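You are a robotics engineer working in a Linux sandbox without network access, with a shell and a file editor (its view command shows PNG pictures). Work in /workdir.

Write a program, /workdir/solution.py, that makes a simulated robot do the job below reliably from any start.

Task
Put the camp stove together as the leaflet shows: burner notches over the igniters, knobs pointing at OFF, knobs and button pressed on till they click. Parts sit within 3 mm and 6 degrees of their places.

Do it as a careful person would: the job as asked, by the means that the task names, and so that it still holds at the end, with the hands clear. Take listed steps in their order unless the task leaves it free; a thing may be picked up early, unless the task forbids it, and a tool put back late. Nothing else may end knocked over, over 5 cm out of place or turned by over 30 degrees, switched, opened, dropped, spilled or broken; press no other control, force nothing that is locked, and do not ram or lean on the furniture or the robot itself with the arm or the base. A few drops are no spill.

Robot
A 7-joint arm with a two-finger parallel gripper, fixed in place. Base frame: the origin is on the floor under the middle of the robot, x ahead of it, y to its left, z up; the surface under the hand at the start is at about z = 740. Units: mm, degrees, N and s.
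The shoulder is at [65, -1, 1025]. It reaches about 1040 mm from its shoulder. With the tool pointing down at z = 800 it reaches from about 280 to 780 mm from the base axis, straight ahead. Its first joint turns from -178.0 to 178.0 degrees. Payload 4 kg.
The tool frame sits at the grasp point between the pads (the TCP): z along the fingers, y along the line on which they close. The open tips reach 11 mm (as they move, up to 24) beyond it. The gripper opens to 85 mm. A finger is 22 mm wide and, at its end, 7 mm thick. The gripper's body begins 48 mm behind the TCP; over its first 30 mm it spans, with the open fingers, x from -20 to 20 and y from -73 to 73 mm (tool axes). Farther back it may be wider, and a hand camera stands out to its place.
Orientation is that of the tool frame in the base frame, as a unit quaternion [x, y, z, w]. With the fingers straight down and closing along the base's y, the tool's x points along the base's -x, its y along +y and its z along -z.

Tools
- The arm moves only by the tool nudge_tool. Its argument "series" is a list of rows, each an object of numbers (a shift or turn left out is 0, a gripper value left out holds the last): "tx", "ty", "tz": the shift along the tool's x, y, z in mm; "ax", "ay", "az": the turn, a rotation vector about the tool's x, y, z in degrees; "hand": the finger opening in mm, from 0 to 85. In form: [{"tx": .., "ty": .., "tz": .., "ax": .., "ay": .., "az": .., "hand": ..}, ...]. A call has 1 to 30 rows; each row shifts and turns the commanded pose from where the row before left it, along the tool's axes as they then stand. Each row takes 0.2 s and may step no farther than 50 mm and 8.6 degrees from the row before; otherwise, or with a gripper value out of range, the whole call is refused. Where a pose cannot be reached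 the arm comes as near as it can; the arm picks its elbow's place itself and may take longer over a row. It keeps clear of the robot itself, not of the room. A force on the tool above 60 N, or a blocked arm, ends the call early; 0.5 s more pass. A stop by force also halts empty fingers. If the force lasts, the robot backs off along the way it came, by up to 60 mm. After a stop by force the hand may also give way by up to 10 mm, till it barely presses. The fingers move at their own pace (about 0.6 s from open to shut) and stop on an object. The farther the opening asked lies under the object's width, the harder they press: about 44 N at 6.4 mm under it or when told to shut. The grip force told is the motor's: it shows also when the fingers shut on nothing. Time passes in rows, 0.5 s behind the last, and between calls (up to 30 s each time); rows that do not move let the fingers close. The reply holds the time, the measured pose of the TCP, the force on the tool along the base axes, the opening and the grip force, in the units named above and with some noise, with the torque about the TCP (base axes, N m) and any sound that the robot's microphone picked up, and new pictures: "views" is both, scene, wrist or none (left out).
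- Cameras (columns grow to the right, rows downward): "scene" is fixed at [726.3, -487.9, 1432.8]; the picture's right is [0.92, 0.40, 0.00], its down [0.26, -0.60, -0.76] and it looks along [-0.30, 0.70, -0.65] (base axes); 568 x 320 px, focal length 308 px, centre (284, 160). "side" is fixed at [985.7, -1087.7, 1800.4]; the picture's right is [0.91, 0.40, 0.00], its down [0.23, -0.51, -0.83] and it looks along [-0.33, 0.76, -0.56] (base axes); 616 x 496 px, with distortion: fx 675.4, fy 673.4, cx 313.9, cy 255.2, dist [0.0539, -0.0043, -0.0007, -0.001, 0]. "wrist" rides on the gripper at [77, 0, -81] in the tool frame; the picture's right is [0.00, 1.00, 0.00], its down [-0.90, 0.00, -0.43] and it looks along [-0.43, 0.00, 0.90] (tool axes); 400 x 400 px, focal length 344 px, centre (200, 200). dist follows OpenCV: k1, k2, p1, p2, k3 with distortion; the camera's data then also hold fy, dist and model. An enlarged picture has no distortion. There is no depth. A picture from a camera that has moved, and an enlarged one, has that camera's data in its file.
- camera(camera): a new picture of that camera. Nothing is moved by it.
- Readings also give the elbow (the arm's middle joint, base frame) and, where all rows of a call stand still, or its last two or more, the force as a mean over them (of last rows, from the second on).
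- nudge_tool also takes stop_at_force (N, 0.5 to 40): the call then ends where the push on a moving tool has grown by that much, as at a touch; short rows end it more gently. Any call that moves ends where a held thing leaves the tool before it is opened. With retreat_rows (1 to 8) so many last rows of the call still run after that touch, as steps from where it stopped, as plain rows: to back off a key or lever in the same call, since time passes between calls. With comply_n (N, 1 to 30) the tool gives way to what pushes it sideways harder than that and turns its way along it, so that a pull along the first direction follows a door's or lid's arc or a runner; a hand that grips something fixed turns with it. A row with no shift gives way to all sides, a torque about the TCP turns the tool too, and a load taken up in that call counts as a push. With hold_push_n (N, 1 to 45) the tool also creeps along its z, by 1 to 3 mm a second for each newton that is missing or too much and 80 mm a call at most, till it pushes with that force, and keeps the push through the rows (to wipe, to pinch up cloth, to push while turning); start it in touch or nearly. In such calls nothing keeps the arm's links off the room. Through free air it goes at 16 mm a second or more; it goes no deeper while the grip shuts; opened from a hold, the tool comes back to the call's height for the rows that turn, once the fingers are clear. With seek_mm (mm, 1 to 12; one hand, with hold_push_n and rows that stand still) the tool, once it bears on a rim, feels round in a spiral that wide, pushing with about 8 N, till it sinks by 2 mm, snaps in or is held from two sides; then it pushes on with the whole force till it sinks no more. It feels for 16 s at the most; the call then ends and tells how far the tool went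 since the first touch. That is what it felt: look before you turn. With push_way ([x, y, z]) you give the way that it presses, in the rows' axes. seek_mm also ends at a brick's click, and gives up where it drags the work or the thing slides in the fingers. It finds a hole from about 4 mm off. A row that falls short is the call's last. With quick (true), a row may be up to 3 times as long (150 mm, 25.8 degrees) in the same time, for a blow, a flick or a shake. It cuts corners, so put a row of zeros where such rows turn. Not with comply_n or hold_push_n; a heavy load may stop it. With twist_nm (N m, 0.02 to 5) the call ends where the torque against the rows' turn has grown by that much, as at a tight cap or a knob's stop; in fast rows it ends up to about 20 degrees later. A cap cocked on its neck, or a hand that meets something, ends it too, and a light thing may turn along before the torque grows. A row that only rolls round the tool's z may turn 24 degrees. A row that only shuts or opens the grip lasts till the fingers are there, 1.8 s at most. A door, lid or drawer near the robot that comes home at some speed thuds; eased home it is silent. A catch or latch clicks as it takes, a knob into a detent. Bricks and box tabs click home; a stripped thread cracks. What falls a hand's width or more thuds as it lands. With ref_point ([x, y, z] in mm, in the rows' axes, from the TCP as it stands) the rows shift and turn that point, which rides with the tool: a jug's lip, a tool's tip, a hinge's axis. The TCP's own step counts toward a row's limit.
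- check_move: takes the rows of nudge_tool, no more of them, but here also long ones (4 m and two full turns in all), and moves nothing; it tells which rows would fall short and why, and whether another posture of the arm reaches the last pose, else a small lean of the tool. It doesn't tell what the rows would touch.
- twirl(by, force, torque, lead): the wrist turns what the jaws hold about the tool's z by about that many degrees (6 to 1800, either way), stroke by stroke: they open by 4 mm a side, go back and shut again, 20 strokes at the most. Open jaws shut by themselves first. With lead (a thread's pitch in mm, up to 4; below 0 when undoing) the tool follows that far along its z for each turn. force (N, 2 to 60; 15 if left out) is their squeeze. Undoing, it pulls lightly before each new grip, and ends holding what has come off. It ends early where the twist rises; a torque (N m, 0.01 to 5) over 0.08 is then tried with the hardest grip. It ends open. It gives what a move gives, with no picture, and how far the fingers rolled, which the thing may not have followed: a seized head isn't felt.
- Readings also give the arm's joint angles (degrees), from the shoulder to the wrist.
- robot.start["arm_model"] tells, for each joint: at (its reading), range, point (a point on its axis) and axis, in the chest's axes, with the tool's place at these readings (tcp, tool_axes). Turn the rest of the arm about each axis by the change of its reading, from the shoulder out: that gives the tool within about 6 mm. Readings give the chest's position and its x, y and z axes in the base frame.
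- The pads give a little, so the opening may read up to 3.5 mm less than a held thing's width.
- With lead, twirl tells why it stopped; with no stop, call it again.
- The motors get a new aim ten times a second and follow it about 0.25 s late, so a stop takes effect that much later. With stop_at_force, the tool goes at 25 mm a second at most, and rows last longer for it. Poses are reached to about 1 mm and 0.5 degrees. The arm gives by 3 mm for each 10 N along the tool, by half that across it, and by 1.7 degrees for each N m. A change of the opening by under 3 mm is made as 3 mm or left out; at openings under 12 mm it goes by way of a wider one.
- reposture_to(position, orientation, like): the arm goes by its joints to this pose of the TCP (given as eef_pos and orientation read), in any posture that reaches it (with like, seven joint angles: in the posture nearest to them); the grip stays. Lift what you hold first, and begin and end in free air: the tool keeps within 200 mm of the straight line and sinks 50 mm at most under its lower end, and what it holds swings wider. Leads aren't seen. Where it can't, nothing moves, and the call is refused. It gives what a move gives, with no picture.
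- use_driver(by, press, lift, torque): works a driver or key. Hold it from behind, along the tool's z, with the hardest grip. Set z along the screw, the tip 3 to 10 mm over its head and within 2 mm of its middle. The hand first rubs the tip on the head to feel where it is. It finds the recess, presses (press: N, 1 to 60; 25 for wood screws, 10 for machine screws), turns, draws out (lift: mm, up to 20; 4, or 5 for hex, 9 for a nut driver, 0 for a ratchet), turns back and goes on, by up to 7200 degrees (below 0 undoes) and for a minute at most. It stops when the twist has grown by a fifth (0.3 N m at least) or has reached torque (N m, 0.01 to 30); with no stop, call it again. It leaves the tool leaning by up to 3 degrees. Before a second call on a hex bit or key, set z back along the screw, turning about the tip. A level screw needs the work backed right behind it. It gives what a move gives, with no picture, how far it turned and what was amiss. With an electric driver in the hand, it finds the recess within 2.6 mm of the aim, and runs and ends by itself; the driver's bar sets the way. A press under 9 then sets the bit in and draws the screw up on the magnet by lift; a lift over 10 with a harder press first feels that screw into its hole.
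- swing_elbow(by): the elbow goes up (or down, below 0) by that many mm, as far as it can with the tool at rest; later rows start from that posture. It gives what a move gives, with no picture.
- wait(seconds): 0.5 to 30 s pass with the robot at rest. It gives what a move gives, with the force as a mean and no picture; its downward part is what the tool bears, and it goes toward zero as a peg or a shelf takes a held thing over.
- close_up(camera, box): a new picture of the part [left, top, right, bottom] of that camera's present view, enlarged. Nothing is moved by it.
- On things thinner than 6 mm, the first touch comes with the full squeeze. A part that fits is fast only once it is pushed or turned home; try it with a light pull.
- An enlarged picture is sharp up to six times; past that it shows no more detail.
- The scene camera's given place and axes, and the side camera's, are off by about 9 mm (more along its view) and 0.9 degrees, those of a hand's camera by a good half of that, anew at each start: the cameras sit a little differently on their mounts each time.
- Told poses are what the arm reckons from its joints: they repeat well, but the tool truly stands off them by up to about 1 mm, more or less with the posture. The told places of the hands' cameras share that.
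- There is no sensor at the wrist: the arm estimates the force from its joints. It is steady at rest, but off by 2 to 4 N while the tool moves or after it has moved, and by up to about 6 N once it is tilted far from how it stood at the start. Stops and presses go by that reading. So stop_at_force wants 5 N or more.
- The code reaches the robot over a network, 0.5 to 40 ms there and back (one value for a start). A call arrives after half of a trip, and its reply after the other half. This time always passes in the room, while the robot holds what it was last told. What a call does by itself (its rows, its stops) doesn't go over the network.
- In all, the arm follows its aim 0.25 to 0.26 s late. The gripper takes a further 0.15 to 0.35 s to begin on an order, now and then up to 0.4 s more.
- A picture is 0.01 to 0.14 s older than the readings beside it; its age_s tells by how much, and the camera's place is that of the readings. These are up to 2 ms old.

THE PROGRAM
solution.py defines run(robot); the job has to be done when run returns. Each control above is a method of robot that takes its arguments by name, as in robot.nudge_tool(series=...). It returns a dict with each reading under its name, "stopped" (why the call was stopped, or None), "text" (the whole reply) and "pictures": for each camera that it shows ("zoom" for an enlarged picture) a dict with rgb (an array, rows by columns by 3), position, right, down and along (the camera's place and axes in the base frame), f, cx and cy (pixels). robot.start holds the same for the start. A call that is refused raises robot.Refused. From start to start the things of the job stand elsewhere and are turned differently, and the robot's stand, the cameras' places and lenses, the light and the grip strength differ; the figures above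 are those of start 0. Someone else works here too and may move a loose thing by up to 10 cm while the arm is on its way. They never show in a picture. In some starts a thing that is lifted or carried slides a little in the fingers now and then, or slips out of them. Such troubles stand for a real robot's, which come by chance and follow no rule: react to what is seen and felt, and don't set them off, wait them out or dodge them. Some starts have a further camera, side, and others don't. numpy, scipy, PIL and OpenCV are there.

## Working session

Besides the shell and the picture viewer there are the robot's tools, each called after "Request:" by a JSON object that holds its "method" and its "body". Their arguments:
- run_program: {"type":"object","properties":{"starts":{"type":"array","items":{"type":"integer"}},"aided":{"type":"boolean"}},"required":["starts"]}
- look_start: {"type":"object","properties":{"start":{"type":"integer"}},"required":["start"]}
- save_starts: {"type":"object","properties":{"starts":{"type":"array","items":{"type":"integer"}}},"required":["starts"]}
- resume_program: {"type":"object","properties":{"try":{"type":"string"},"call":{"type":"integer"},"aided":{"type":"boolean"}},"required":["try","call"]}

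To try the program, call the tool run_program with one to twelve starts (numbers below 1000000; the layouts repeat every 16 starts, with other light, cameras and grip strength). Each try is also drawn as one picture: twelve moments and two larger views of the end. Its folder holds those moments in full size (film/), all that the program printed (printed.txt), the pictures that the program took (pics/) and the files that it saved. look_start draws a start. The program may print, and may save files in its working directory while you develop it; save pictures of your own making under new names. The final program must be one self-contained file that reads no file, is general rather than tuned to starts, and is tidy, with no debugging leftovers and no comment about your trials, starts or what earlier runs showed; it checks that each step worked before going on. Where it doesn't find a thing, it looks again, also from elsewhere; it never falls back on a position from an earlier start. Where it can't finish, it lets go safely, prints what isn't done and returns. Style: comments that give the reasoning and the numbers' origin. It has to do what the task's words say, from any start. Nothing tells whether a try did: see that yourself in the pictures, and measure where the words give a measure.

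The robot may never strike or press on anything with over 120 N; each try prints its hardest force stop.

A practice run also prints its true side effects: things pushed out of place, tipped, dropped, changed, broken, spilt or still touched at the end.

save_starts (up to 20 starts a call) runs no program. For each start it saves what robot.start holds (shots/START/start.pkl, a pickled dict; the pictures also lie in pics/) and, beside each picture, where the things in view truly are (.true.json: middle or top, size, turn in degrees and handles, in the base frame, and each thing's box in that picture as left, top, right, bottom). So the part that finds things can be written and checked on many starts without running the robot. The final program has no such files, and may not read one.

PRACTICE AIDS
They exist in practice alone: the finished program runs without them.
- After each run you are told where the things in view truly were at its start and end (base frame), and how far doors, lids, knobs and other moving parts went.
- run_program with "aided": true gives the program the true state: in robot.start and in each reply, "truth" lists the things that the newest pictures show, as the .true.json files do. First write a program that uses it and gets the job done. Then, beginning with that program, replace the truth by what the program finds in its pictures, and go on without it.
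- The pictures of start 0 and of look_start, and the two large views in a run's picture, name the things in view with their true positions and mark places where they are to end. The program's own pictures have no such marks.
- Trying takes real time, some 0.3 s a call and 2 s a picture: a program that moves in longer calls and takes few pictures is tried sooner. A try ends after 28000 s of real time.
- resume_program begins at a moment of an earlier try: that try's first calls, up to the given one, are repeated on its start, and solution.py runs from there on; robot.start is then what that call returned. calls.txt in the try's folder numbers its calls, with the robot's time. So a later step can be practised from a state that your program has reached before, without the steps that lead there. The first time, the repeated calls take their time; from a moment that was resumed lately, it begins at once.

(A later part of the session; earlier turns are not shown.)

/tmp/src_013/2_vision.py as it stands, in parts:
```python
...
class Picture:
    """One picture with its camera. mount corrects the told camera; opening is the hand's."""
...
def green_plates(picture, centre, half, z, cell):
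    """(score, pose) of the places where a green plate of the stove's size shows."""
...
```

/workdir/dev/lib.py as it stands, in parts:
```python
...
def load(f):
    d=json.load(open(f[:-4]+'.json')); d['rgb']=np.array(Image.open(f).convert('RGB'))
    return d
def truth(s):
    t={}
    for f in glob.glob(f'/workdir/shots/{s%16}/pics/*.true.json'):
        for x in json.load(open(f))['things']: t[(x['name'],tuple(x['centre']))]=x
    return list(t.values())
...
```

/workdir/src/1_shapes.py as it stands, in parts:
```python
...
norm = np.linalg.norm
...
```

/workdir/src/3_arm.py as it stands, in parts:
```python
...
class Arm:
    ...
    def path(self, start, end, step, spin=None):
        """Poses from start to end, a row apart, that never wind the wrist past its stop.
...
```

```bash
cd /workdir; cat > dev/q5.py <<'EOF'
import sys; sys.path.insert(0,'/workdir/dev')
from lib import *
np.set_printoptions(precision=2,suppress=True,linewidth=200)
R={}
for d in sorted(glob.glob('/workdir/shots/*')):
    s=int(d.split('/')[-1]); st=pickle.load(open(d+'/start.pkl','rb'))
    t=[x for x in truth(s) if x['name']=='camp stove'][0]
    for cam,data in st['pictures'].items():
        pl=green_plates(Picture(data),(0,0),1000,740,10)
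        good=[(sc,norm(p[:2,3]-t['centre'][:2])) for sc,p in pl if norm(p[:2,3]-t['centre'][:2])<130]
        bad=[sc for sc,p in pl if norm(p[:2,3]-t['centre'][:2])>=130]
        R.setdefault(cam,[]).append((s,good[0][0] if good else 0,good[0][1] if good else 0,max(bad+[0])))
for cam,v in R.items():
    v=np.array(v); print(cam,len(v),'true',np.percentile(v[:,1],[0,5,50]),'err',np.percentile(v[:,2],[50,100]),'false',np.percentile(v[:,3],[50,90,100]), v[v[:,1].argsort()[:4],:2].tolist())
print(np.array([pickle.load(open(d+'/start.pkl','rb'))['eef_pos'] for d in sorted(glob.glob('/workdir/shots/*'))]).std(0))
for s in range(16): print(s,pickle.load(open(f'/workdir/shots/{s}/start.pkl','rb'))['eef_pos'],[x['centre'][:2] for x in truth(s) if x['name']=='camp stove'][0],end=' | ')
EOF
python3 dev/q5.py; grep -B3 -A4 "seek_mm" runs/014_*/log.txt | cut -c1-250 | sed 's/runs.014_//; s/.log.txt//' | grep -v "fit "
```

```text
scene 76 true [0.53 0.61 0.78] err [28.71 84.15] false [0.   0.31 0.59] [[112.0, 0.5294678211212158], [109.0, 0.5606706738471985], [157.0, 0.5663166046142578], [128.0, 0.6063897013664246]]
wrist 76 true [0.  0.  0.4] err [ 14.23 129.2 ] false [0.   0.25 0.44] [[100.0, 0.0], [10.0, 0.0], [102.0, 0.0], [105.0, 0.0]]
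side 76 true [0.59 0.65 0.77] err [21.53 65.19] false [0.   0.57 0.69] [[125.0, 0.5881376266479492], [159.0, 0.5986130833625793], [4.0, 0.635277271270752], [7.0, 0.6450173854827881]]
[155.9  147.86  30.79]
0 [91.7, 364.8, 1099.2] [468.0, 401.0] | 1 [191.4, 323.8, 1106.8] [410.0, 497.0] | 2 [131.7, 353.5, 1083.2] [435.0, 445.0] | 3 [467.5, 276.7, 1055.1] [494.0, 423.0] | 4 [90.6, 450.6, 1065.3] [600.0, 427.0] | 5 [456.1, -58.6, 1065.5] [542.0, -53.0] | 6 [308.6, 343.1, 1081.1] [537.0, 358.0] | 7 [454.6, 72.4, 1026.4] [490.0, 491.0] | 8 [329.8, 260.4, 1095.7] [529.0, 464.0] | 9 [413.6, 201.8, 1021.7] [565.0, 425.0] | 10 [449.1, 31.8, 1099.8] [547.0, 345.0] | 11 [300.8, 302.2, 1044.4] [471.0, 556.0] | 12 [41.5, 373.9, 1113.9] [444.0, 487.0] | 13 [120.6, 454.0, 1052.0] [459.0, 529.0] | 14 [351.0, 296.8, 1084.2] [422.0, 410.0] | 15 [459.6, 12.3, 1079.8] [592.0, 446.0] | start16-  measure_held t=376.8 change [ 0.07 -0.04 -0.14] [ 0.03 -0.17 -0.06] F=[0.4, -0.2, -0.2] w=38.1
start16-  is_down t=376.8 False part in goal [-0.34  0.36  9.05] [ 0.07 -0.29 -0.19]
start16:      nudge t=385.7 {'hold_push_n': 10, 'push_way': [0.0343046455539639, -0.013171960827803385, 0.999324617299788], 'seek_mm': 4} pos=[320.1, 394.0, 839.6] F=[0.8, 0.3, 0.7] w=38.1 gf=32.0 stopped=stopped in row 6: it sank an
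start16-  measure_held t=385.7 change [-0.22  0.23  1.07] [-1.47  2.54 -0.81] F=[0.8, 0.3, 0.7] w=38.1
start16-  is_down t=385.7 True part in goal [0.46 0.06 1.31] [0.11 3.21 1.31]
start16-      nudge t=387.7 {'hold_push_n': 12, 'push_way': [0.03697014873105767, -0.03293995227398934, 0.9987733314656487]} pos=[320.1, 394.4, 838.7] F=[-0.8, -2.4, 11.8] w=38.1 gf=31.8 stopped=None [] 
--
start17-  measure_held t=169.5 change [ 1.14  0.1  -0.68] [-0.23 10.5   5.56] F=[0.6, 0.3, 2.5] w=57.2
start17-  is_down t=169.5 False part in goal [-0.27 -0.82  4.54] [-8.67  6.27 -5.58]
start17:      nudge t=181.7 {'hold_push_n': 10, 'push_way': [-0.018214943533275286, 0.0028578342456137412, 0.9998300098594282], 'seek_mm': 4} pos=[358.8, 590.9, 830.9] F=[1.2, -0.5, 2.1] w=57.2 gf=26.5 stopped=stopped in row 6: it sa
start17-  measure_held t=181.7 change [-1.02 -0.06 -0.69] [  0.71 -10.67   1.14] F=[1.2, -0.5, 2.1] w=57.2
start17-  is_down t=181.7 True part in goal [-0.14  0.51  0.31] [ 0.05 -0.11 -3.49]
start17-      nudge t=183.3 {} pos=[358.8, 590.9, 830.9] F=[1.3, 0.3, 1.1] w=66.8 gf=0.0 stopped=None [] 
--
start18-  measure_held t=531.0 change [ 0.06  0.02 -0.05] [-0.06  0.03  0.02] F=[-1.0, -0.3, 0.8] w=20.0
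start18-  is_down t=531.0 False part in goal [0.25 0.32 8.71] [ 0.05 -0.1  -0.22]
start18:      nudge t=533.2 {'hold_push_n': 10, 'push_way': [0.13400610208856142, -0.005400538254978687, 0.9909657909280151], 'seek_mm': 4} pos=[352.9, 377.8, 841.8] F=[-2.4, 0.6, -0.2] w=20.0 gf=33.9 stopped=stopped in row 6: it san
start18-  measure_held t=533.2 change [ 0.35 -0.02 -0.34] [ 0.08  0.17 -0.03] F=[-2.4, 0.6, -0.2] w=20.0
start18-  is_down t=533.2 True part in goal [-0.12  0.36  1.29] [-0.15  0.22 -0.22]
start18-      nudge t=534.9 {} pos=[352.9, 377.8, 841.8] F=[-2.2, 0.4, 0.0] w=27.9 gf=0.1 stopped=None [] 
--
start21-  measure_held t=472.0 change [ 0.02 -0.01 -0.06] [ 0.02 -0.1   0.  ] F=[-2.4, 0.6, 0.8] w=19.5
start21-  is_down t=472.0 False part in goal [ 0.45 -0.08  9.33] [ 0.13  0.16 -0.14]
start21:      nudge t=475.2 {'hold_push_n': 10, 'push_way': [-2.9998980034678854e-05, 0.009999660011559618, 0.9999500016999422], 'seek_mm': 4} pos=[436.2, -54.5, 841.3] F=[-0.2, 0.8, 0.3] w=19.5 gf=39.8 stopped=stopped in row 6: it s
start21-  measure_held t=475.2 change [ 0.21 -0.01 -0.24] [ 0.12  0.26 -0.  ] F=[-0.2, 0.8, 0.3] w=19.5
start21-  is_down t=475.2 True part in goal [ 0.18 -0.25  1.97] [-0.09 -0.21 -0.13]
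start21-      nudge t=476.9 {} pos=[436.2, -54.6, 841.3] F=[-0.3, 0.0, 0.2] w=28.8 gf=0.0 stopped=None [] 
--
start22-  measure_held t=468.4 change [ 0.    0.   -0.04] [-0.01 -0.06 -0.01] F=[-1.5, 1.6, -0.5] w=19.6
start22-  is_down t=468.4 False part in goal [0.52 0.12 8.02] [-0.06  0.11 -0.03]
start22:      nudge t=470.5 {'hold_push_n': 10, 'push_way': [-0.14171034140365066, 0.00185375736197931, 0.9899064312968695], 'seek_mm': 4} pos=[459.9, 282.9, 840.7] F=[-0.2, 1.6, 0.7] w=19.6 gf=28.8 stopped=stopped in row 6: it sank 
start22-  measure_held t=470.5 change [ 0.03 -0.01 -0.06] [ 0.09 -0.09  0.03] F=[-0.2, 1.6, 0.7] w=19.6
start22-  is_down t=470.5 True part in goal [ 0.28 -0.26  0.59] [-0.08  0.09 -0.05]
start22-      nudge t=472.2 {} pos=[459.9, 282.9, 840.7] F=[-0.5, 1.7, 1.0] w=27.6 gf=0.0 stopped=None [] 
```

```bash
cd /workdir; awk '/===== large burner/{c=1} c&&n<26{print;n++}' runs/014_start17/log.txt | cut -c1-210; for s in 6 16 17 18 19; do echo == $s; grep -E "=====|held thing left the tool;.*\[|  take t" runs/014_start$s/log.txt | grep -B2 -A1 "held thing" | cut -c1-130; done
```

```text
  locate t=144.0 ===== large burner head [165.05 426.35 740.  ] [  -0.      0.   -163.31]
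      fit 22 inspect q=0.85 n=356 (0.85 0.85) spread=[0.02 0.02 0.01 0.01 0.01 0.08]
  inspect t=152.5 True [165.84 426.23 740.01] [  -0.      0.   -163.06]
      nudge t=155.6 {'stop_at_force': 8.0} pos=[166.4, 426.6, 761.8] F=[0.9, -0.5, 1.9] w=72.4 gf=0.0 stopped=None [] 
      nudge t=157.1 {} pos=[166.4, 426.7, 762.0] F=[1.0, -0.5, 2.0] w=57.6 gf=28.1 stopped=None [] 
  take t=157.1 tilt 0 q=[64.6, 42.8, -16.5, 107.4, 20.9, 32.6, -22.7]
  carry_over t=162.7 q=[50.7, 67.9, -43.3, 33.5, 39.4, 87.0, 114.9]
      fit 23 measure_held q=0.82 n=354 (0.80 0.82 0.80 0.82 0.81 0.81 0.79 0.81) spread=[0.05 0.02 0.05 0.1  0.08 0.13]
  measure_held t=162.7 change [-0.35  0.49  0.01] [ 0.1  -0.61 -1.04] F=[0.5, -0.4, -0.1] w=57.6
      fit 24 fit_stove q=0.93 n=116 (0.93) spread=[0.1  0.19 0.17 0.06 0.08 0.11]
  carry_over t=165.0 q=[50.1, 64.2, -43.7, 43.2, 37.9, 83.1, 108.5]
      fit 25 measure_held q=0.80 n=354 (0.79 0.80 0.79 0.80 0.79 0.80 0.80 0.80) spread=[0.05 0.02 0.05 0.1  0.08 0.12]
  measure_held t=166.1 change [ 0.04  0.   -0.02] [-0.01  0.02  0.17] F=[0.6, -1.0, -0.1] w=57.6
      nudge t=167.2 {'stop_at_force': 8.0} pos=[358.2, 591.0, 846.2] F=[0.6, -1.4, 0.1] w=57.6 gf=27.2 stopped=None [] 
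      nudge t=169.5 {'stop_at_force': 8.0} pos=[358.8, 590.2, 835.8] F=[0.6, 0.3, 2.5] w=57.2 gf=27.2 stopped=stopped in row 9: the force on the tool changed by as much as was asked; the commanded pose now lies
      fit 26 measure_held q=0.87 n=334 (0.45 0.45 0.87 0.48 0.67 0.41 0.48 0.42) spread=[0.05 0.02 0.05 0.08 0.07 0.09]
  measure_held t=169.5 change [ 1.14  0.1  -0.68] [-0.23 10.5   5.56] F=[0.6, 0.3, 2.5] w=57.2
  is_down t=169.5 False part in goal [-0.27 -0.82  4.54] [-8.67  6.27 -5.58]
      nudge t=181.7 {'hold_push_n': 10, 'push_way': [-0.018214943533275286, 0.0028578342456137412, 0.9998300098594282], 'seek_mm': 4} pos=[358.8, 590.9, 830.9] F=[1.2, -0.5, 2.1] w=57.2 gf=26.5 stopped=stopped 
      fit 27 measure_held q=0.83 n=355 (0.39 0.38 0.44 0.37 0.37 0.38 0.36 0.38 0.39 0.38 0.83 0.77 0.44 0.37 0.37 0.38) spread=[0.04 0.02 0.05 0.1  0.08 0.08]
  measure_held t=181.7 change [-1.02 -0.06 -0.69] [  0.71 -10.67   1.14] F=[1.2, -0.5, 2.1] w=57.2
  is_down t=181.7 True part in goal [-0.14  0.51  0.31] [ 0.05 -0.11 -3.49]
      nudge t=183.3 {} pos=[358.8, 590.9, 830.9] F=[1.3, 0.3, 1.1] w=66.8 gf=0.0 stopped=None [] 
  release t=184.8 
  put_on t=184.8 stove change [ 0.64  0.18 -0.08] [-0.04 -0.06 -0.05]
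      fit 28 fit_stove q=0.91 n=469 (0.91) spread=[0.08 0.1  0.17 0.07 0.07 0.03]
== 6
  locate t=225.8 ===== large flame cap [167.08 587.43 740.  ] [-0.    0.    0.02]
  take t=242.1 tilt -8 q=[88.2, 58.7, 26.2, 70.1, -34.5, 61.5, -54.6]
      nudge t=244.2 {} pos=[166.2, 588.5, 867.3] F=[0.6, -2.7, 1.2] w=0.0 gf=21.3 stopped=stopped in row 6: the held thing left th
  locate t=253.4 ===== large flame cap [164.22 590.82 740.  ] [-0.   -0.   -0.01]
== 16
  locate t=449.2 ===== igniter button [830.03  45.58 740.  ] [ 0. -0. -0.]
  take t=460.6 tilt 16 q=[-6.5, 71.2, -28.4, 41.5, 27.1, 56.1, 2.9]
      nudge t=464.8 {} pos=[588.3, 185.1, 901.9] F=[-0.2, 2.6, -0.1] w=0.0 gf=25.1 stopped=stopped in row 9: the held thing left t
  locate t=474.4 ===== igniter button [660.28 159.97 740.  ] [-0. -0.  0.]
== 17
  locate t=475.8 ===== igniter button [613.73 -30.13 740.  ] [-0. -0. -0.]
  take t=489.7 tilt 0 q=[-1.3, 50.6, 3.5, 82.4, -3.7, 47.2, 141.3]
      nudge t=493.5 {} pos=[529.3, 112.3, 897.2] F=[0.6, -0.8, -0.2] w=0.0 gf=21.4 stopped=stopped in row 6: the held thing left t
  locate t=502.9 ===== igniter button [496.12 141.33 740.  ] [-0. -0.  0.]
== 18
  locate t=258.5 ===== small flame cap [320.77 227.6  740.  ] [ 0.    0.   -0.02]
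  take t=272.3 tilt -8 q=[48.8, 38.0, 8.3, 117.8, -5.2, 32.4, 22.4]
      nudge t=273.6 {} pos=[321.5, 229.3, 837.0] F=[-0.8, 0.2, 0.3] w=4.4 gf=2.8 stopped=stopped in row 4: the held thing left the
  locate t=280.4 ===== small flame cap [319.42 228.75 740.  ] [ 0.  0. -0.]
  take t=293.2 tilt -8 q=[45.9, 37.7, 3.8, 118.0, -0.4, 31.8, 17.9]
      nudge t=294.8 {} pos=[318.8, 229.9, 879.9] F=[-0.2, -0.4, -0.3] w=16.4 gf=2.7 stopped=stopped in row 7: the held thing left 
  locate t=301.3 ===== small flame cap [320.58 226.59 740.  ] [ 0.    0.   -0.01]
== 19
  locate t=145.6 ===== large burner head [195.08 401.   740.  ] [  0.    -0.   -28.66]
  take t=160.8 tilt 0 q=[64.8, 40.9, -9.3, 110.6, 12.2, 29.6, 114.5]
      nudge t=162.3 {} pos=[195.1, 401.2, 825.0] F=[1.1, 0.3, -0.7] w=0.0 gf=26.6 stopped=stopped in row 4: the held thing left th
  locate t=169.3 ===== large burner head [194.83 399.65 740.  ] [  0.    -0.   -27.69]
--
  locate t=202.7 ===== small burner head [523.65  83.66 740.  ] [ -0.    -0.   115.06]
  take t=215.1 tilt 0 q=[17.3, 43.6, 11.1, 101.5, -13.0, 36.1, 61.4]
      nudge t=218.1 {} pos=[531.1, 119.4, 874.1] F=[-0.9, 1.3, 0.5] w=0.0 gf=18.0 stopped=stopped in row 3: the held thing left th
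  locate t=227.3 ===== small burner head [527.91  83.46 740.  ] [ -0.    0.  119.7]
```

```bash
cd /workdir && ls && wc -l src/*.py dev/*.py && cat src/1_shapes.py
```

```text
dev
pics
runs
shots
solution.py
src
start0
   402 src/1_shapes.py
   294 src/2_vision.py
   165 src/3_arm.py
   245 src/4_scene.py
    80 src/5_plan.py
   281 src/6_job.py
    52 dev/ba.py
    36 dev/ba_parts.py
    40 dev/ba_parts2.py
    45 dev/ba_parts3.py
    36 dev/ba_stove.py
    35 dev/ba_stove2.py
    62 dev/base.py
    98 dev/dbg.py
    31 dev/det.py
    13 dev/det2.py
    22 dev/e1.py
    25 dev/e2.py
    48 dev/e3.py
    32 dev/e4.py
    32 dev/lib.py
    14 dev/mont.py
    33 dev/off.py
    22 dev/plan.py
    18 dev/q1.py
    15 dev/q2.py
    24 dev/q3.py
     8 dev/q4.py
    16 dev/q5.py
     6 dev/score.py
    19 dev/t_survey.py
    40 dev/teeth.py
  2289 total
"""Put the camp stove together in the order of its leaflet.

Drip bowls, burner heads, flame caps, pan supports, knobs, igniter button.

Everything is found by laying edge models of the stove and its parts over pictures of the
hand camera. A held part and its seat are measured from one and the same pose just above
the seat, so that errors of the arm and of the camera's mount cancel. Each part is felt
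home by force and looked at again before the next one is fetched.

Units are mm, degrees, N and s. Poses are 4 x 4 matrices in the robot's base frame.
"""
import dataclasses
import functools
import itertools
import re

import cv2
import numpy as np
from scipy.spatial.transform import Rotation


class Trouble(Exception):
    """A step did not work out; the message says what was seen or felt."""


# ---------------------------------------------------------------------------- geometry

UP = np.array([0.0, 0.0, 1.0])
inv = np.linalg.inv
norm = np.linalg.norm


def frame(place=(0, 0, 0), turn=(0, 0, 0)):
    """A pose from a place and a rotation vector."""
    pose = np.eye(4)
    pose[:3, :3] = cv2.Rodrigues(np.radians(np.asarray(turn, float)))[0]
    pose[:3, 3] = place
    return pose


def level(place=(0, 0, 0), yaw=0.0):
    return frame(place, (0, 0, yaw))


def pointing_down(place, yaw, tilt=0.0):
    """A tool pose with x towards yaw; a tilt swings the fingers to the camera's side."""
    return level(place, yaw) @ np.diag([1.0, -1, -1, 1]) @ frame(turn=(0, tilt, 0))


def shifted(pose, by):
    return frame(by) @ pose


def carry(pose, points):
    """Points of a pose's own frame, in the frame that the pose is given in."""
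    return np.asarray(points, float) @ pose[:3, :3].T + pose[:3, 3]


def turn_of(pose):
    return np.degrees(Rotation.from_matrix(pose[:3, :3]).as_rotvec())


def azimuth(vector):
    return np.degrees(np.arctan2(vector[1], vector[0]))


def yaw_of(pose):
    return azimuth(pose[:, 0])


def tilt_of(pose):
    return np.degrees(np.arccos(np.clip(pose[2, 2], -1, 1)))


def wrap(angle, period=360.0):
    return (angle + period / 2) % period - period / 2


def steps(span, step):
    """Offsets from -span to span that include zero."""
    count = int(round(span / step))
    return np.arange(-count, count + 1) * step


def grid(*axes):
    return np.array(list(itertools.product(*axes)), float)


# ------------------------------------------------------------------------------ shapes

# An edge shows from everywhere, only where its outer side faces the eye (the foot of a
# wall), or only where it faces away (a rounded edge, which is sharp as an outline alone).
ALWAYS, FACING, AWAY = 0, 1, -1


class Shape:
    """The edges that a thing shows, and upright tubes and boxes that fill its body."""

    def __init__(self, spacing=1.5):
        self.spacing = spacing
        self.points = np.zeros((0, 3))
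        self.tangents = np.zeros((0, 3))
        self.sides = np.zeros(0)
        self.tubes = []
        self.boxes = []

    def _add(self, points, tangents, side):
        self.points = np.vstack([self.points, points])
        self.tangents = np.vstack([self.tangents, tangents])
        self.sides = np.append(self.sides, np.full(len(points), side))

    def circle(self, radius, z, side=ALWAYS, at=(0, 0), count=None):
        count = count or max(16, int(2 * np.pi * radius / self.spacing))
        angle = (np.arange(count) + 0.5) * 2 * np.pi / count
        cos, sin = np.cos(angle), np.sin(angle)
        points = np.column_stack([at[0] + radius * cos, at[1] + radius * sin, 0 * cos + z])
        self._add(points, np.column_stack([-sin, cos, 0 * cos]), side)

    def line(self, start, end, side=ALWAYS, spacing=None):
        """A straight edge; its outer side is on the right, seen from above."""
        start, way = np.array(start, float), np.subtract(end, start)
        count = max(2, int(norm(way) / (spacing or self.spacing)))
        along = (np.arange(count)[:, None] + 0.5) / count
        self._add(start + along * way, np.tile(way / norm(way), (count, 1)), side)

    def rectangle(self, x0, x1, half, z, side=ALWAYS, yaw=0.0, corner=0.0, spacing=None):
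        """A level rectangle along x, turned by yaw, without its rounded corners."""
        corners = carry(level(yaw=yaw),
                        [(x0, -half, z), (x1, -half, z), (x1, half, z), (x0, half, z)])
        for start, end in zip(corners, np.roll(corners, -1, 0)):
            cut = corner * (end - start) / norm(end - start)
            self.line(start + cut, end - cut, side, spacing)

    def tube(self, inner, outer, z0, z1, at=(0, 0)):
        self.tubes.append((np.array(at, float), inner, outer, z0, z1))

    def box(self, low, high, yaw=0.0):
        pose = level(yaw=yaw) @ frame(np.add(low, high) / 2)
        self.boxes.append((inv(pose), np.abs(np.subtract(high, low)) / 2))

    def hides(self, eye, points):
        """Which of the points lie behind or in the body, seen from eye."""
        skin = 0.2  # keeps an edge from being hidden by the very body it lies on
        hidden = np.zeros(len(points), bool)
        ray = eye - points + 1e-9
        for at, inner, outer, z0, z1 in self.tubes:
            ends = (np.array([[z0 + skin], [z1 - skin]]) - points[:, 2]) / ray[:, 2]
            first, last = np.clip(np.sort(ends, 0), 0, 1)
            start, way = points[:, :2] - at, ray[:, :2]
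            nearest = np.clip(-(start * way).sum(1) / (way * way).sum(1), first, last)
            radii = [norm(start + t[:, None] * way, axis=1) for t in (nearest, first, last)]
            hidden |= ((last > first) & (radii[0] < outer - skin)
                       & (np.maximum(radii[1], radii[2]) > inner + skin))
        for into, half in self.boxes:
            start, way = carry(into, points), ray @ into[:3, :3].T
            ends = np.sort([(skin - half - start) / way, (half - skin - start) / way], 0)
            hidden |= np.maximum(ends[0].max(1), 0) < np.minimum(ends[1].min(1), 1)
        return hidden

    def distance(self, points):
        """The least distance of the points from the body; below zero inside it."""
        excesses = [np.abs(carry(into, points)) - half for into, half in self.boxes]
        for at, inner, outer, z0, z1 in self.tubes:
            radius, z = norm(points[:, :2] - at, axis=1), points[:, 2]
            beside = np.maximum(radius - outer, inner - radius) if inner else radius - outer
            excesses.append(np.column_stack([beside, np.maximum(z - z1, z0 - z)]))
        return min((norm(np.maximum(e, 0), axis=1) + np.minimum(e.max(1), 0)).min()
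                   for e in excesses)


# The kit's dimensions were triangulated with the hand camera, to about 0.2 mm. A thing's
# origin is the middle of its underside. The stove's x runs along its front towards the
# small burner and its y to its back, which is where the OFF marks lie from the stems.
STOVE_HALF = np.array([210.0, 135.0])
STOVE_TOP, WELL_FLOOR = 70.0, 50.0
STEM_FOOT, STEM_TOP = 73.0, 83.5
LARGE, SMALL = (-103.0, 35.0), (103.0, 35.0)
LEFT_STEM, MIDDLE_STEM, RIGHT_STEM = (-103.0, -98.0), (0.0, -98.0), (103.0, -98.0)
LEG_RADIUS = 86.0
DIAGONALS = (45, 135, 225, 315)


def stove_shape():
    shape = Shape(3.0)
    shape.rectangle(-STOVE_HALF[0], STOVE_HALF[0], STOVE_HALF[1], STOVE_TOP, spacing=7)
    shape.box((*-STOVE_HALF, 0), (*STOVE_HALF, WELL_FLOOR))
    shape.box((-7, 135, 20), (7, 152, 50))  # gas inlet
    # The top leaves a square free round each burner, which a tube narrows to the well.
    for x0, y0, x1, y1 in ((-210, -135, 210, -25), (-210, 95, 210, 135), (-210, -26, -163, 96),
                           (-43, -26, 43, 96), (163, -26, 210, 96)):
        shape.box((x0, y0, 0), (x1, y1, STOVE_TOP))
    for burner, well, pedestal in ((LARGE, 60.1, 22.0), (SMALL, 50.1, 15.0)):
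        shape.tube(well, 88, 0, STOVE_TOP, burner)
        shape.tube(0, pedestal, 0, STOVE_TOP, burner)
        shape.circle(well, STOVE_TOP, at=burner)
        shape.circle(pedestal, STOVE_TOP, at=burner, count=48)
        shape.circle(8.25, 81.3, at=burner, count=24)  # the jet and its chamfer
        shape.circle(10.0, 79.4, at=burner, count=24)
        shape.tube(0, 10.0, STOVE_TOP, 79.4, burner)
        shape.tube(0, 8.25, 79.0, 81.3, burner)
        igniter = (burner[0], burner[1] - pedestal - 4)
        shape.circle(2.25, 77.3, at=igniter, count=8)
        shape.tube(0, 2.25, 0, 77.3, igniter)
        for yaw in DIAGONALS:
            socket = burner + level(yaw=yaw)[:2, 0] * LEG_RADIUS
            shape.circle(8.45, 77.0, at=socket, count=24)
            shape.circle(8.45, STOVE_TOP, FACING, at=socket, count=24)
            shape.circle(4.75, 77.0, at=socket)
            shape.tube(4.75, 8.45, STOVE_TOP, 77.0, socket)
    for stem in (LEFT_STEM, MIDDLE_STEM, RIGHT_STEM):
        shape.circle(7.85, STEM_FOOT, at=stem, count=36)
        shape.circle(2.3, STEM_TOP, at=stem, count=12)
        shape.circle(3.5, STEM_FOOT, FACING, at=stem)
        shape.tube(0, 3.5, STEM_FOOT, STEM_TOP - 1.2, stem)
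    return shape


def bowl_shape(rim, hole):
    """A floor with a hole, a cone, a flat flange and an upright lip 2.5 mm thick."""
    shape = Shape(3.0)
    for radius, z in ((rim, 26.7), (rim - 2.5, 26.7), (rim - 11.5, 18.7), (rim - 16.6, 2.7),
                      (hole, 2.7)):
        shape.circle(radius, z)
    shape.circle(rim - 2.5, 18.9, AWAY)
    shape.tube(rim - 2.5, rim, 16.5, 26.7)
    shape.tube(rim - 11.5, rim, 16.5, 18.7)
    shape.tube(rim - 14, rim - 10, 2.7, 11)
    shape.tube(hole, rim - 14, 0, 2.7)
    return shape


def head_shape(radius):
    """A toothed ring with a chamfered boss; the notch, 7.1 mm wide, lies towards -y."""
    shape, boss, half = Shape(), radius - 7.25, 3.55
    shape.circle(radius, 0, FACING)
    shape.circle(boss, 14, FACING)
    shape.circle(boss, 18.5)
    shape.circle(boss - 1.5, 20)
    shape.circle(10.6, 20)
    back, mouth = -radius + 6.8, -np.sqrt(radius ** 2 - half ** 2)
    for x in (-half, half):
        shape.line((x, back, 14), (x, mouth, 14), spacing=0.3)
    shape.line((-half, back, 14), (half, back, 14), spacing=0.6)
    shape.tube(10.6, boss, 0, 18.5)
    shape.tube(10.6, boss - 1.5, 18, 20)
    shape.tube(10.6, radius, 0, 14)
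    return shape


def puck_shape(radius, height, chamfer):
    """A flame cap or the button: a cylinder with a chamfered top."""
    shape = Shape(radius / 16)
    shape.circle(radius, 0, FACING)
    shape.circle(radius, height - chamfer)
    shape.circle(radius - chamfer, height)
    shape.tube(0, radius, 0, height - chamfer)
    shape.tube(0, radius - chamfer, 0, height)
    return shape


def support_shape():
    """A ring on four legs, each with a prong on top that points inwards."""
    shape = Shape(4.0)
    shape.circle(89.4, 22.0)
    shape.circle(82.4, 22.5)
    shape.circle(89.4, 16, FACING)
    shape.circle(82.4, 16, AWAY)
    shape.tube(82.4, 89.4, 16, 22.5)
    for yaw in DIAGONALS:
        leg = level(yaw=yaw)[:2, 0] * LEG_RADIUS
        shape.rectangle(34.3, 88.6, 2.75, 40.2, AWAY, yaw, 1.0, spacing=1.5)
        shape.rectangle(34.3, 81.0, 2.75, 30.6, FACING, yaw, 1.0, spacing=1.5)
        shape.circle(3.9, 1.2, FACING, at=leg)
        shape.box((34.3, -2.75, 30.6), (88.6, 2.75, 40.2), yaw)
        shape.tube(0, 3.9, 1.2, 32, leg)
    return shape


def knob_shape():
    """A disc with a bar across it; the white pointer on the bar lies towards +y."""
    shape = Shape(1.2)
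    shape.circle(18.8, 0.2, FACING)
    shape.circle(18.8, 11.5)
    shape.circle(17.6, 12.7)
    shape.rectangle(-17.6, 17.6, 5.75, 26.3, AWAY, 90, 2.0)
    shape.rectangle(3.1, 18.1, 1.5, 27.5, ALWAYS, 90, 0.2, spacing=0.6)
    shape.tube(0, 18.8, 0, 11.5)
    shape.tube(0, 17.6, 11, 12.7)
    shape.box((-5.75, -17.6, 12), (5.75, 17.6, 26.3))
    return shape


STOVE = stove_shape()

# The hand camera as the robot tells it; its true mount is measured at the start.
CAMERA_TILT = 25.48
CAMERA = frame((76.8, 0, -80.5), (0, -CAMERA_TILT, 0)) @ level(yaw=90)
PAD_HALF = 11.0


def tip_depth(opening):
    """How far the fingertips reach beyond the TCP, as felt by touching a table."""
    return np.interp(opening, (0, 12, 25, 45, 60, 70, 85), (23.4, 24, 23.4, 21.1, 18.5, 16, 10.7))


@functools.lru_cache(None)
def hand_shape(opening):
    """Boxes round fingers, links, camera and wrist; its points cover their undersides."""
    shape, half, tip = Shape(), opening / 2, tip_depth(opening)
    blocks = [((-20, -73, -110), (20, 73, -52)), ((-58, -18, -120), (-35, 18, -80)),
              ((-48, -48, -360), (48, 48, -95))]
    for side in (-1, 1):
        blocks += [((-PAD_HALF, side * half, tip - 16), (PAD_HALF, side * (half + 7.5), tip)),
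                   ((-12, side * half, tip - 40), (12, side * (half + 12), tip - 16)),
                   ((-20, side * half, -52), (20, side * (half + 31), tip - 38))]
    for low, high in blocks:
        shape.box(low, high)
    blocks += [((60, -22, -110), (102, 22, -76)), ((40, -45, -175), (92, 45, -120))]
    for low, high in blocks:
        xs, ys = (np.linspace(a, b, int(abs(b - a) / 11) + 2) for a, b in zip(low[:2], high[:2]))
        shape.points = np.vstack([shape.points, grid(xs, ys, high[2:]),
                                  grid(*zip(low[:2], high[:2]), low[2:])])
    return shape


@dataclasses.dataclass(eq=False)
class Kind:
    """What is known of one sort of part."""
    name: str
    shape: Shape
    radius: float
    height: float
    rings: list  # (radius, z) of the circles by which it is spotted from afar
    period: int  # the turn after which it looks the same again; 0 for a round part
    look: str  # 'dark', 'red' or 'metal'
    width: float  # the thickness that the fingers take
    band: tuple  # the heights between which they take it
    grips: list  # (x, y, yaw, cost): where they take it, and the direction of the tool's x
    seat_z: float  # the height of its underside when it is home
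    lead: float  # how far above that it first meets the stove
    clicks: bool = False


ALL_ROUND = range(0, 360, 15)


def grips_at(radius, directions, turns, cost=0.0):
    """Grips at a radius, with the tool's x turned from the outward direction."""
    return [(*level(yaw=direction)[:2, 0] * radius, direction + turn, cost)
            for direction in directions for turn in turns]


def bowl_kind(name, rim, hole):
    # Wider than the gripper, so it is held by its lip, right down to the flange. The
    # flange's underside, 16.5 mm up, comes to lie on the stove's top.
    return Kind(name, bowl_shape(rim, hole), rim, 26.7,
                rings=[(rim - 1.2, 27), (rim - 11.5, 20), (rim - 16.6, 3), (hole, 3)],
                period=0, look='metal', width=2.5, band=(19.3, 26.7),
                grips=grips_at(rim - 1.25, ALL_ROUND, (-90, 90)), seat_z=STOVE_TOP - 16.5, lead=28)


def head_kind(name, radius):
    # The notch stays 35 degrees off the pads, and if it can be done on the camera's side.
    turns = range(-55, 56, 10)
    return Kind(name, head_shape(radius), radius, 20,
                rings=[(radius - 1, 14), (radius - 8, 20), (10.6, 20)],
                period=360, look='metal', width=2 * radius, band=(2.5, 14),
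                grips=grips_at(0, [-90], turns) + grips_at(0, [90], turns, cost=3),
                seat_z=STOVE_TOP, lead=11.3)


def cap_kind(name, radius):
    # Its recess goes over the head's boss, 6 mm high.
    return Kind(name, puck_shape(radius, 11, 1.5), radius, 11, rings=[(radius, 10)],
                period=0, look='dark', width=2 * radius, band=(1.8, 9.5),
                grips=grips_at(0, ALL_ROUND, [0]), seat_z=STOVE_TOP + 14, lead=6)


LARGE_BOWL = bowl_kind('large drip bowl', 67.3, 32.9)
SMALL_BOWL = bowl_kind('small drip bowl', 57.3, 25.9)
LARGE_HEAD = head_kind('large burner head', 29.0)
SMALL_HEAD = head_kind('small burner head', 22.0)
LARGE_CAP = cap_kind('large flame cap', 29.5)
SMALL_CAP = cap_kind('small flame cap', 22.5)
# Held by a prong's inner end, which is nearest to its centre of weight.
SUPPORT = Kind('pan support', support_shape(), 90, 41, rings=[(89.4, 20), (82.4, 20)],
               period=90, look='dark', width=5.5, band=(28.0, 40.2),
               grips=grips_at(48, DIAGONALS, (0, 180)), seat_z=STOVE_TOP, lead=7)
# Held by its disc, which leaves the hand's yaw free; the bar passes between the fingers.
KNOB = Kind('knob', knob_shape(), 18.8, 27.5, rings=[(18.6, 10)],
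            period=360, look='dark', width=37.6, band=(2.5, 11.5),
            grips=grips_at(0, ALL_ROUND, [0]), seat_z=STEM_FOOT, lead=10.5, clicks=True)
BUTTON = Kind('igniter button', puck_shape(10, 18, 2), 10, 18, rings=[(10, 14)],
              period=0, look='red', width=20.0, band=(4.0, 16),
              grips=grips_at(0, ALL_ROUND, [0]), seat_z=STEM_FOOT, lead=10.5, clicks=True)

# The leaflet's steps 2 to 7. Every part goes on unturned in the stove's frame, which puts
# the notches over the igniters, the legs into the sockets and the pointers at OFF.
STEPS = [(LARGE_BOWL, LARGE), (SMALL_BOWL, SMALL), (LARGE_HEAD, LARGE), (SMALL_HEAD, SMALL),
         (LARGE_CAP, LARGE), (SMALL_CAP, SMALL), (SUPPORT, LARGE), (SUPPORT, SMALL),
         (KNOB, LEFT_STEM), (KNOB, RIGHT_STEM), (BUTTON, MIDDLE_STEM)]
KINDS = list(dict.fromkeys(kind for kind, _ in STEPS))
```

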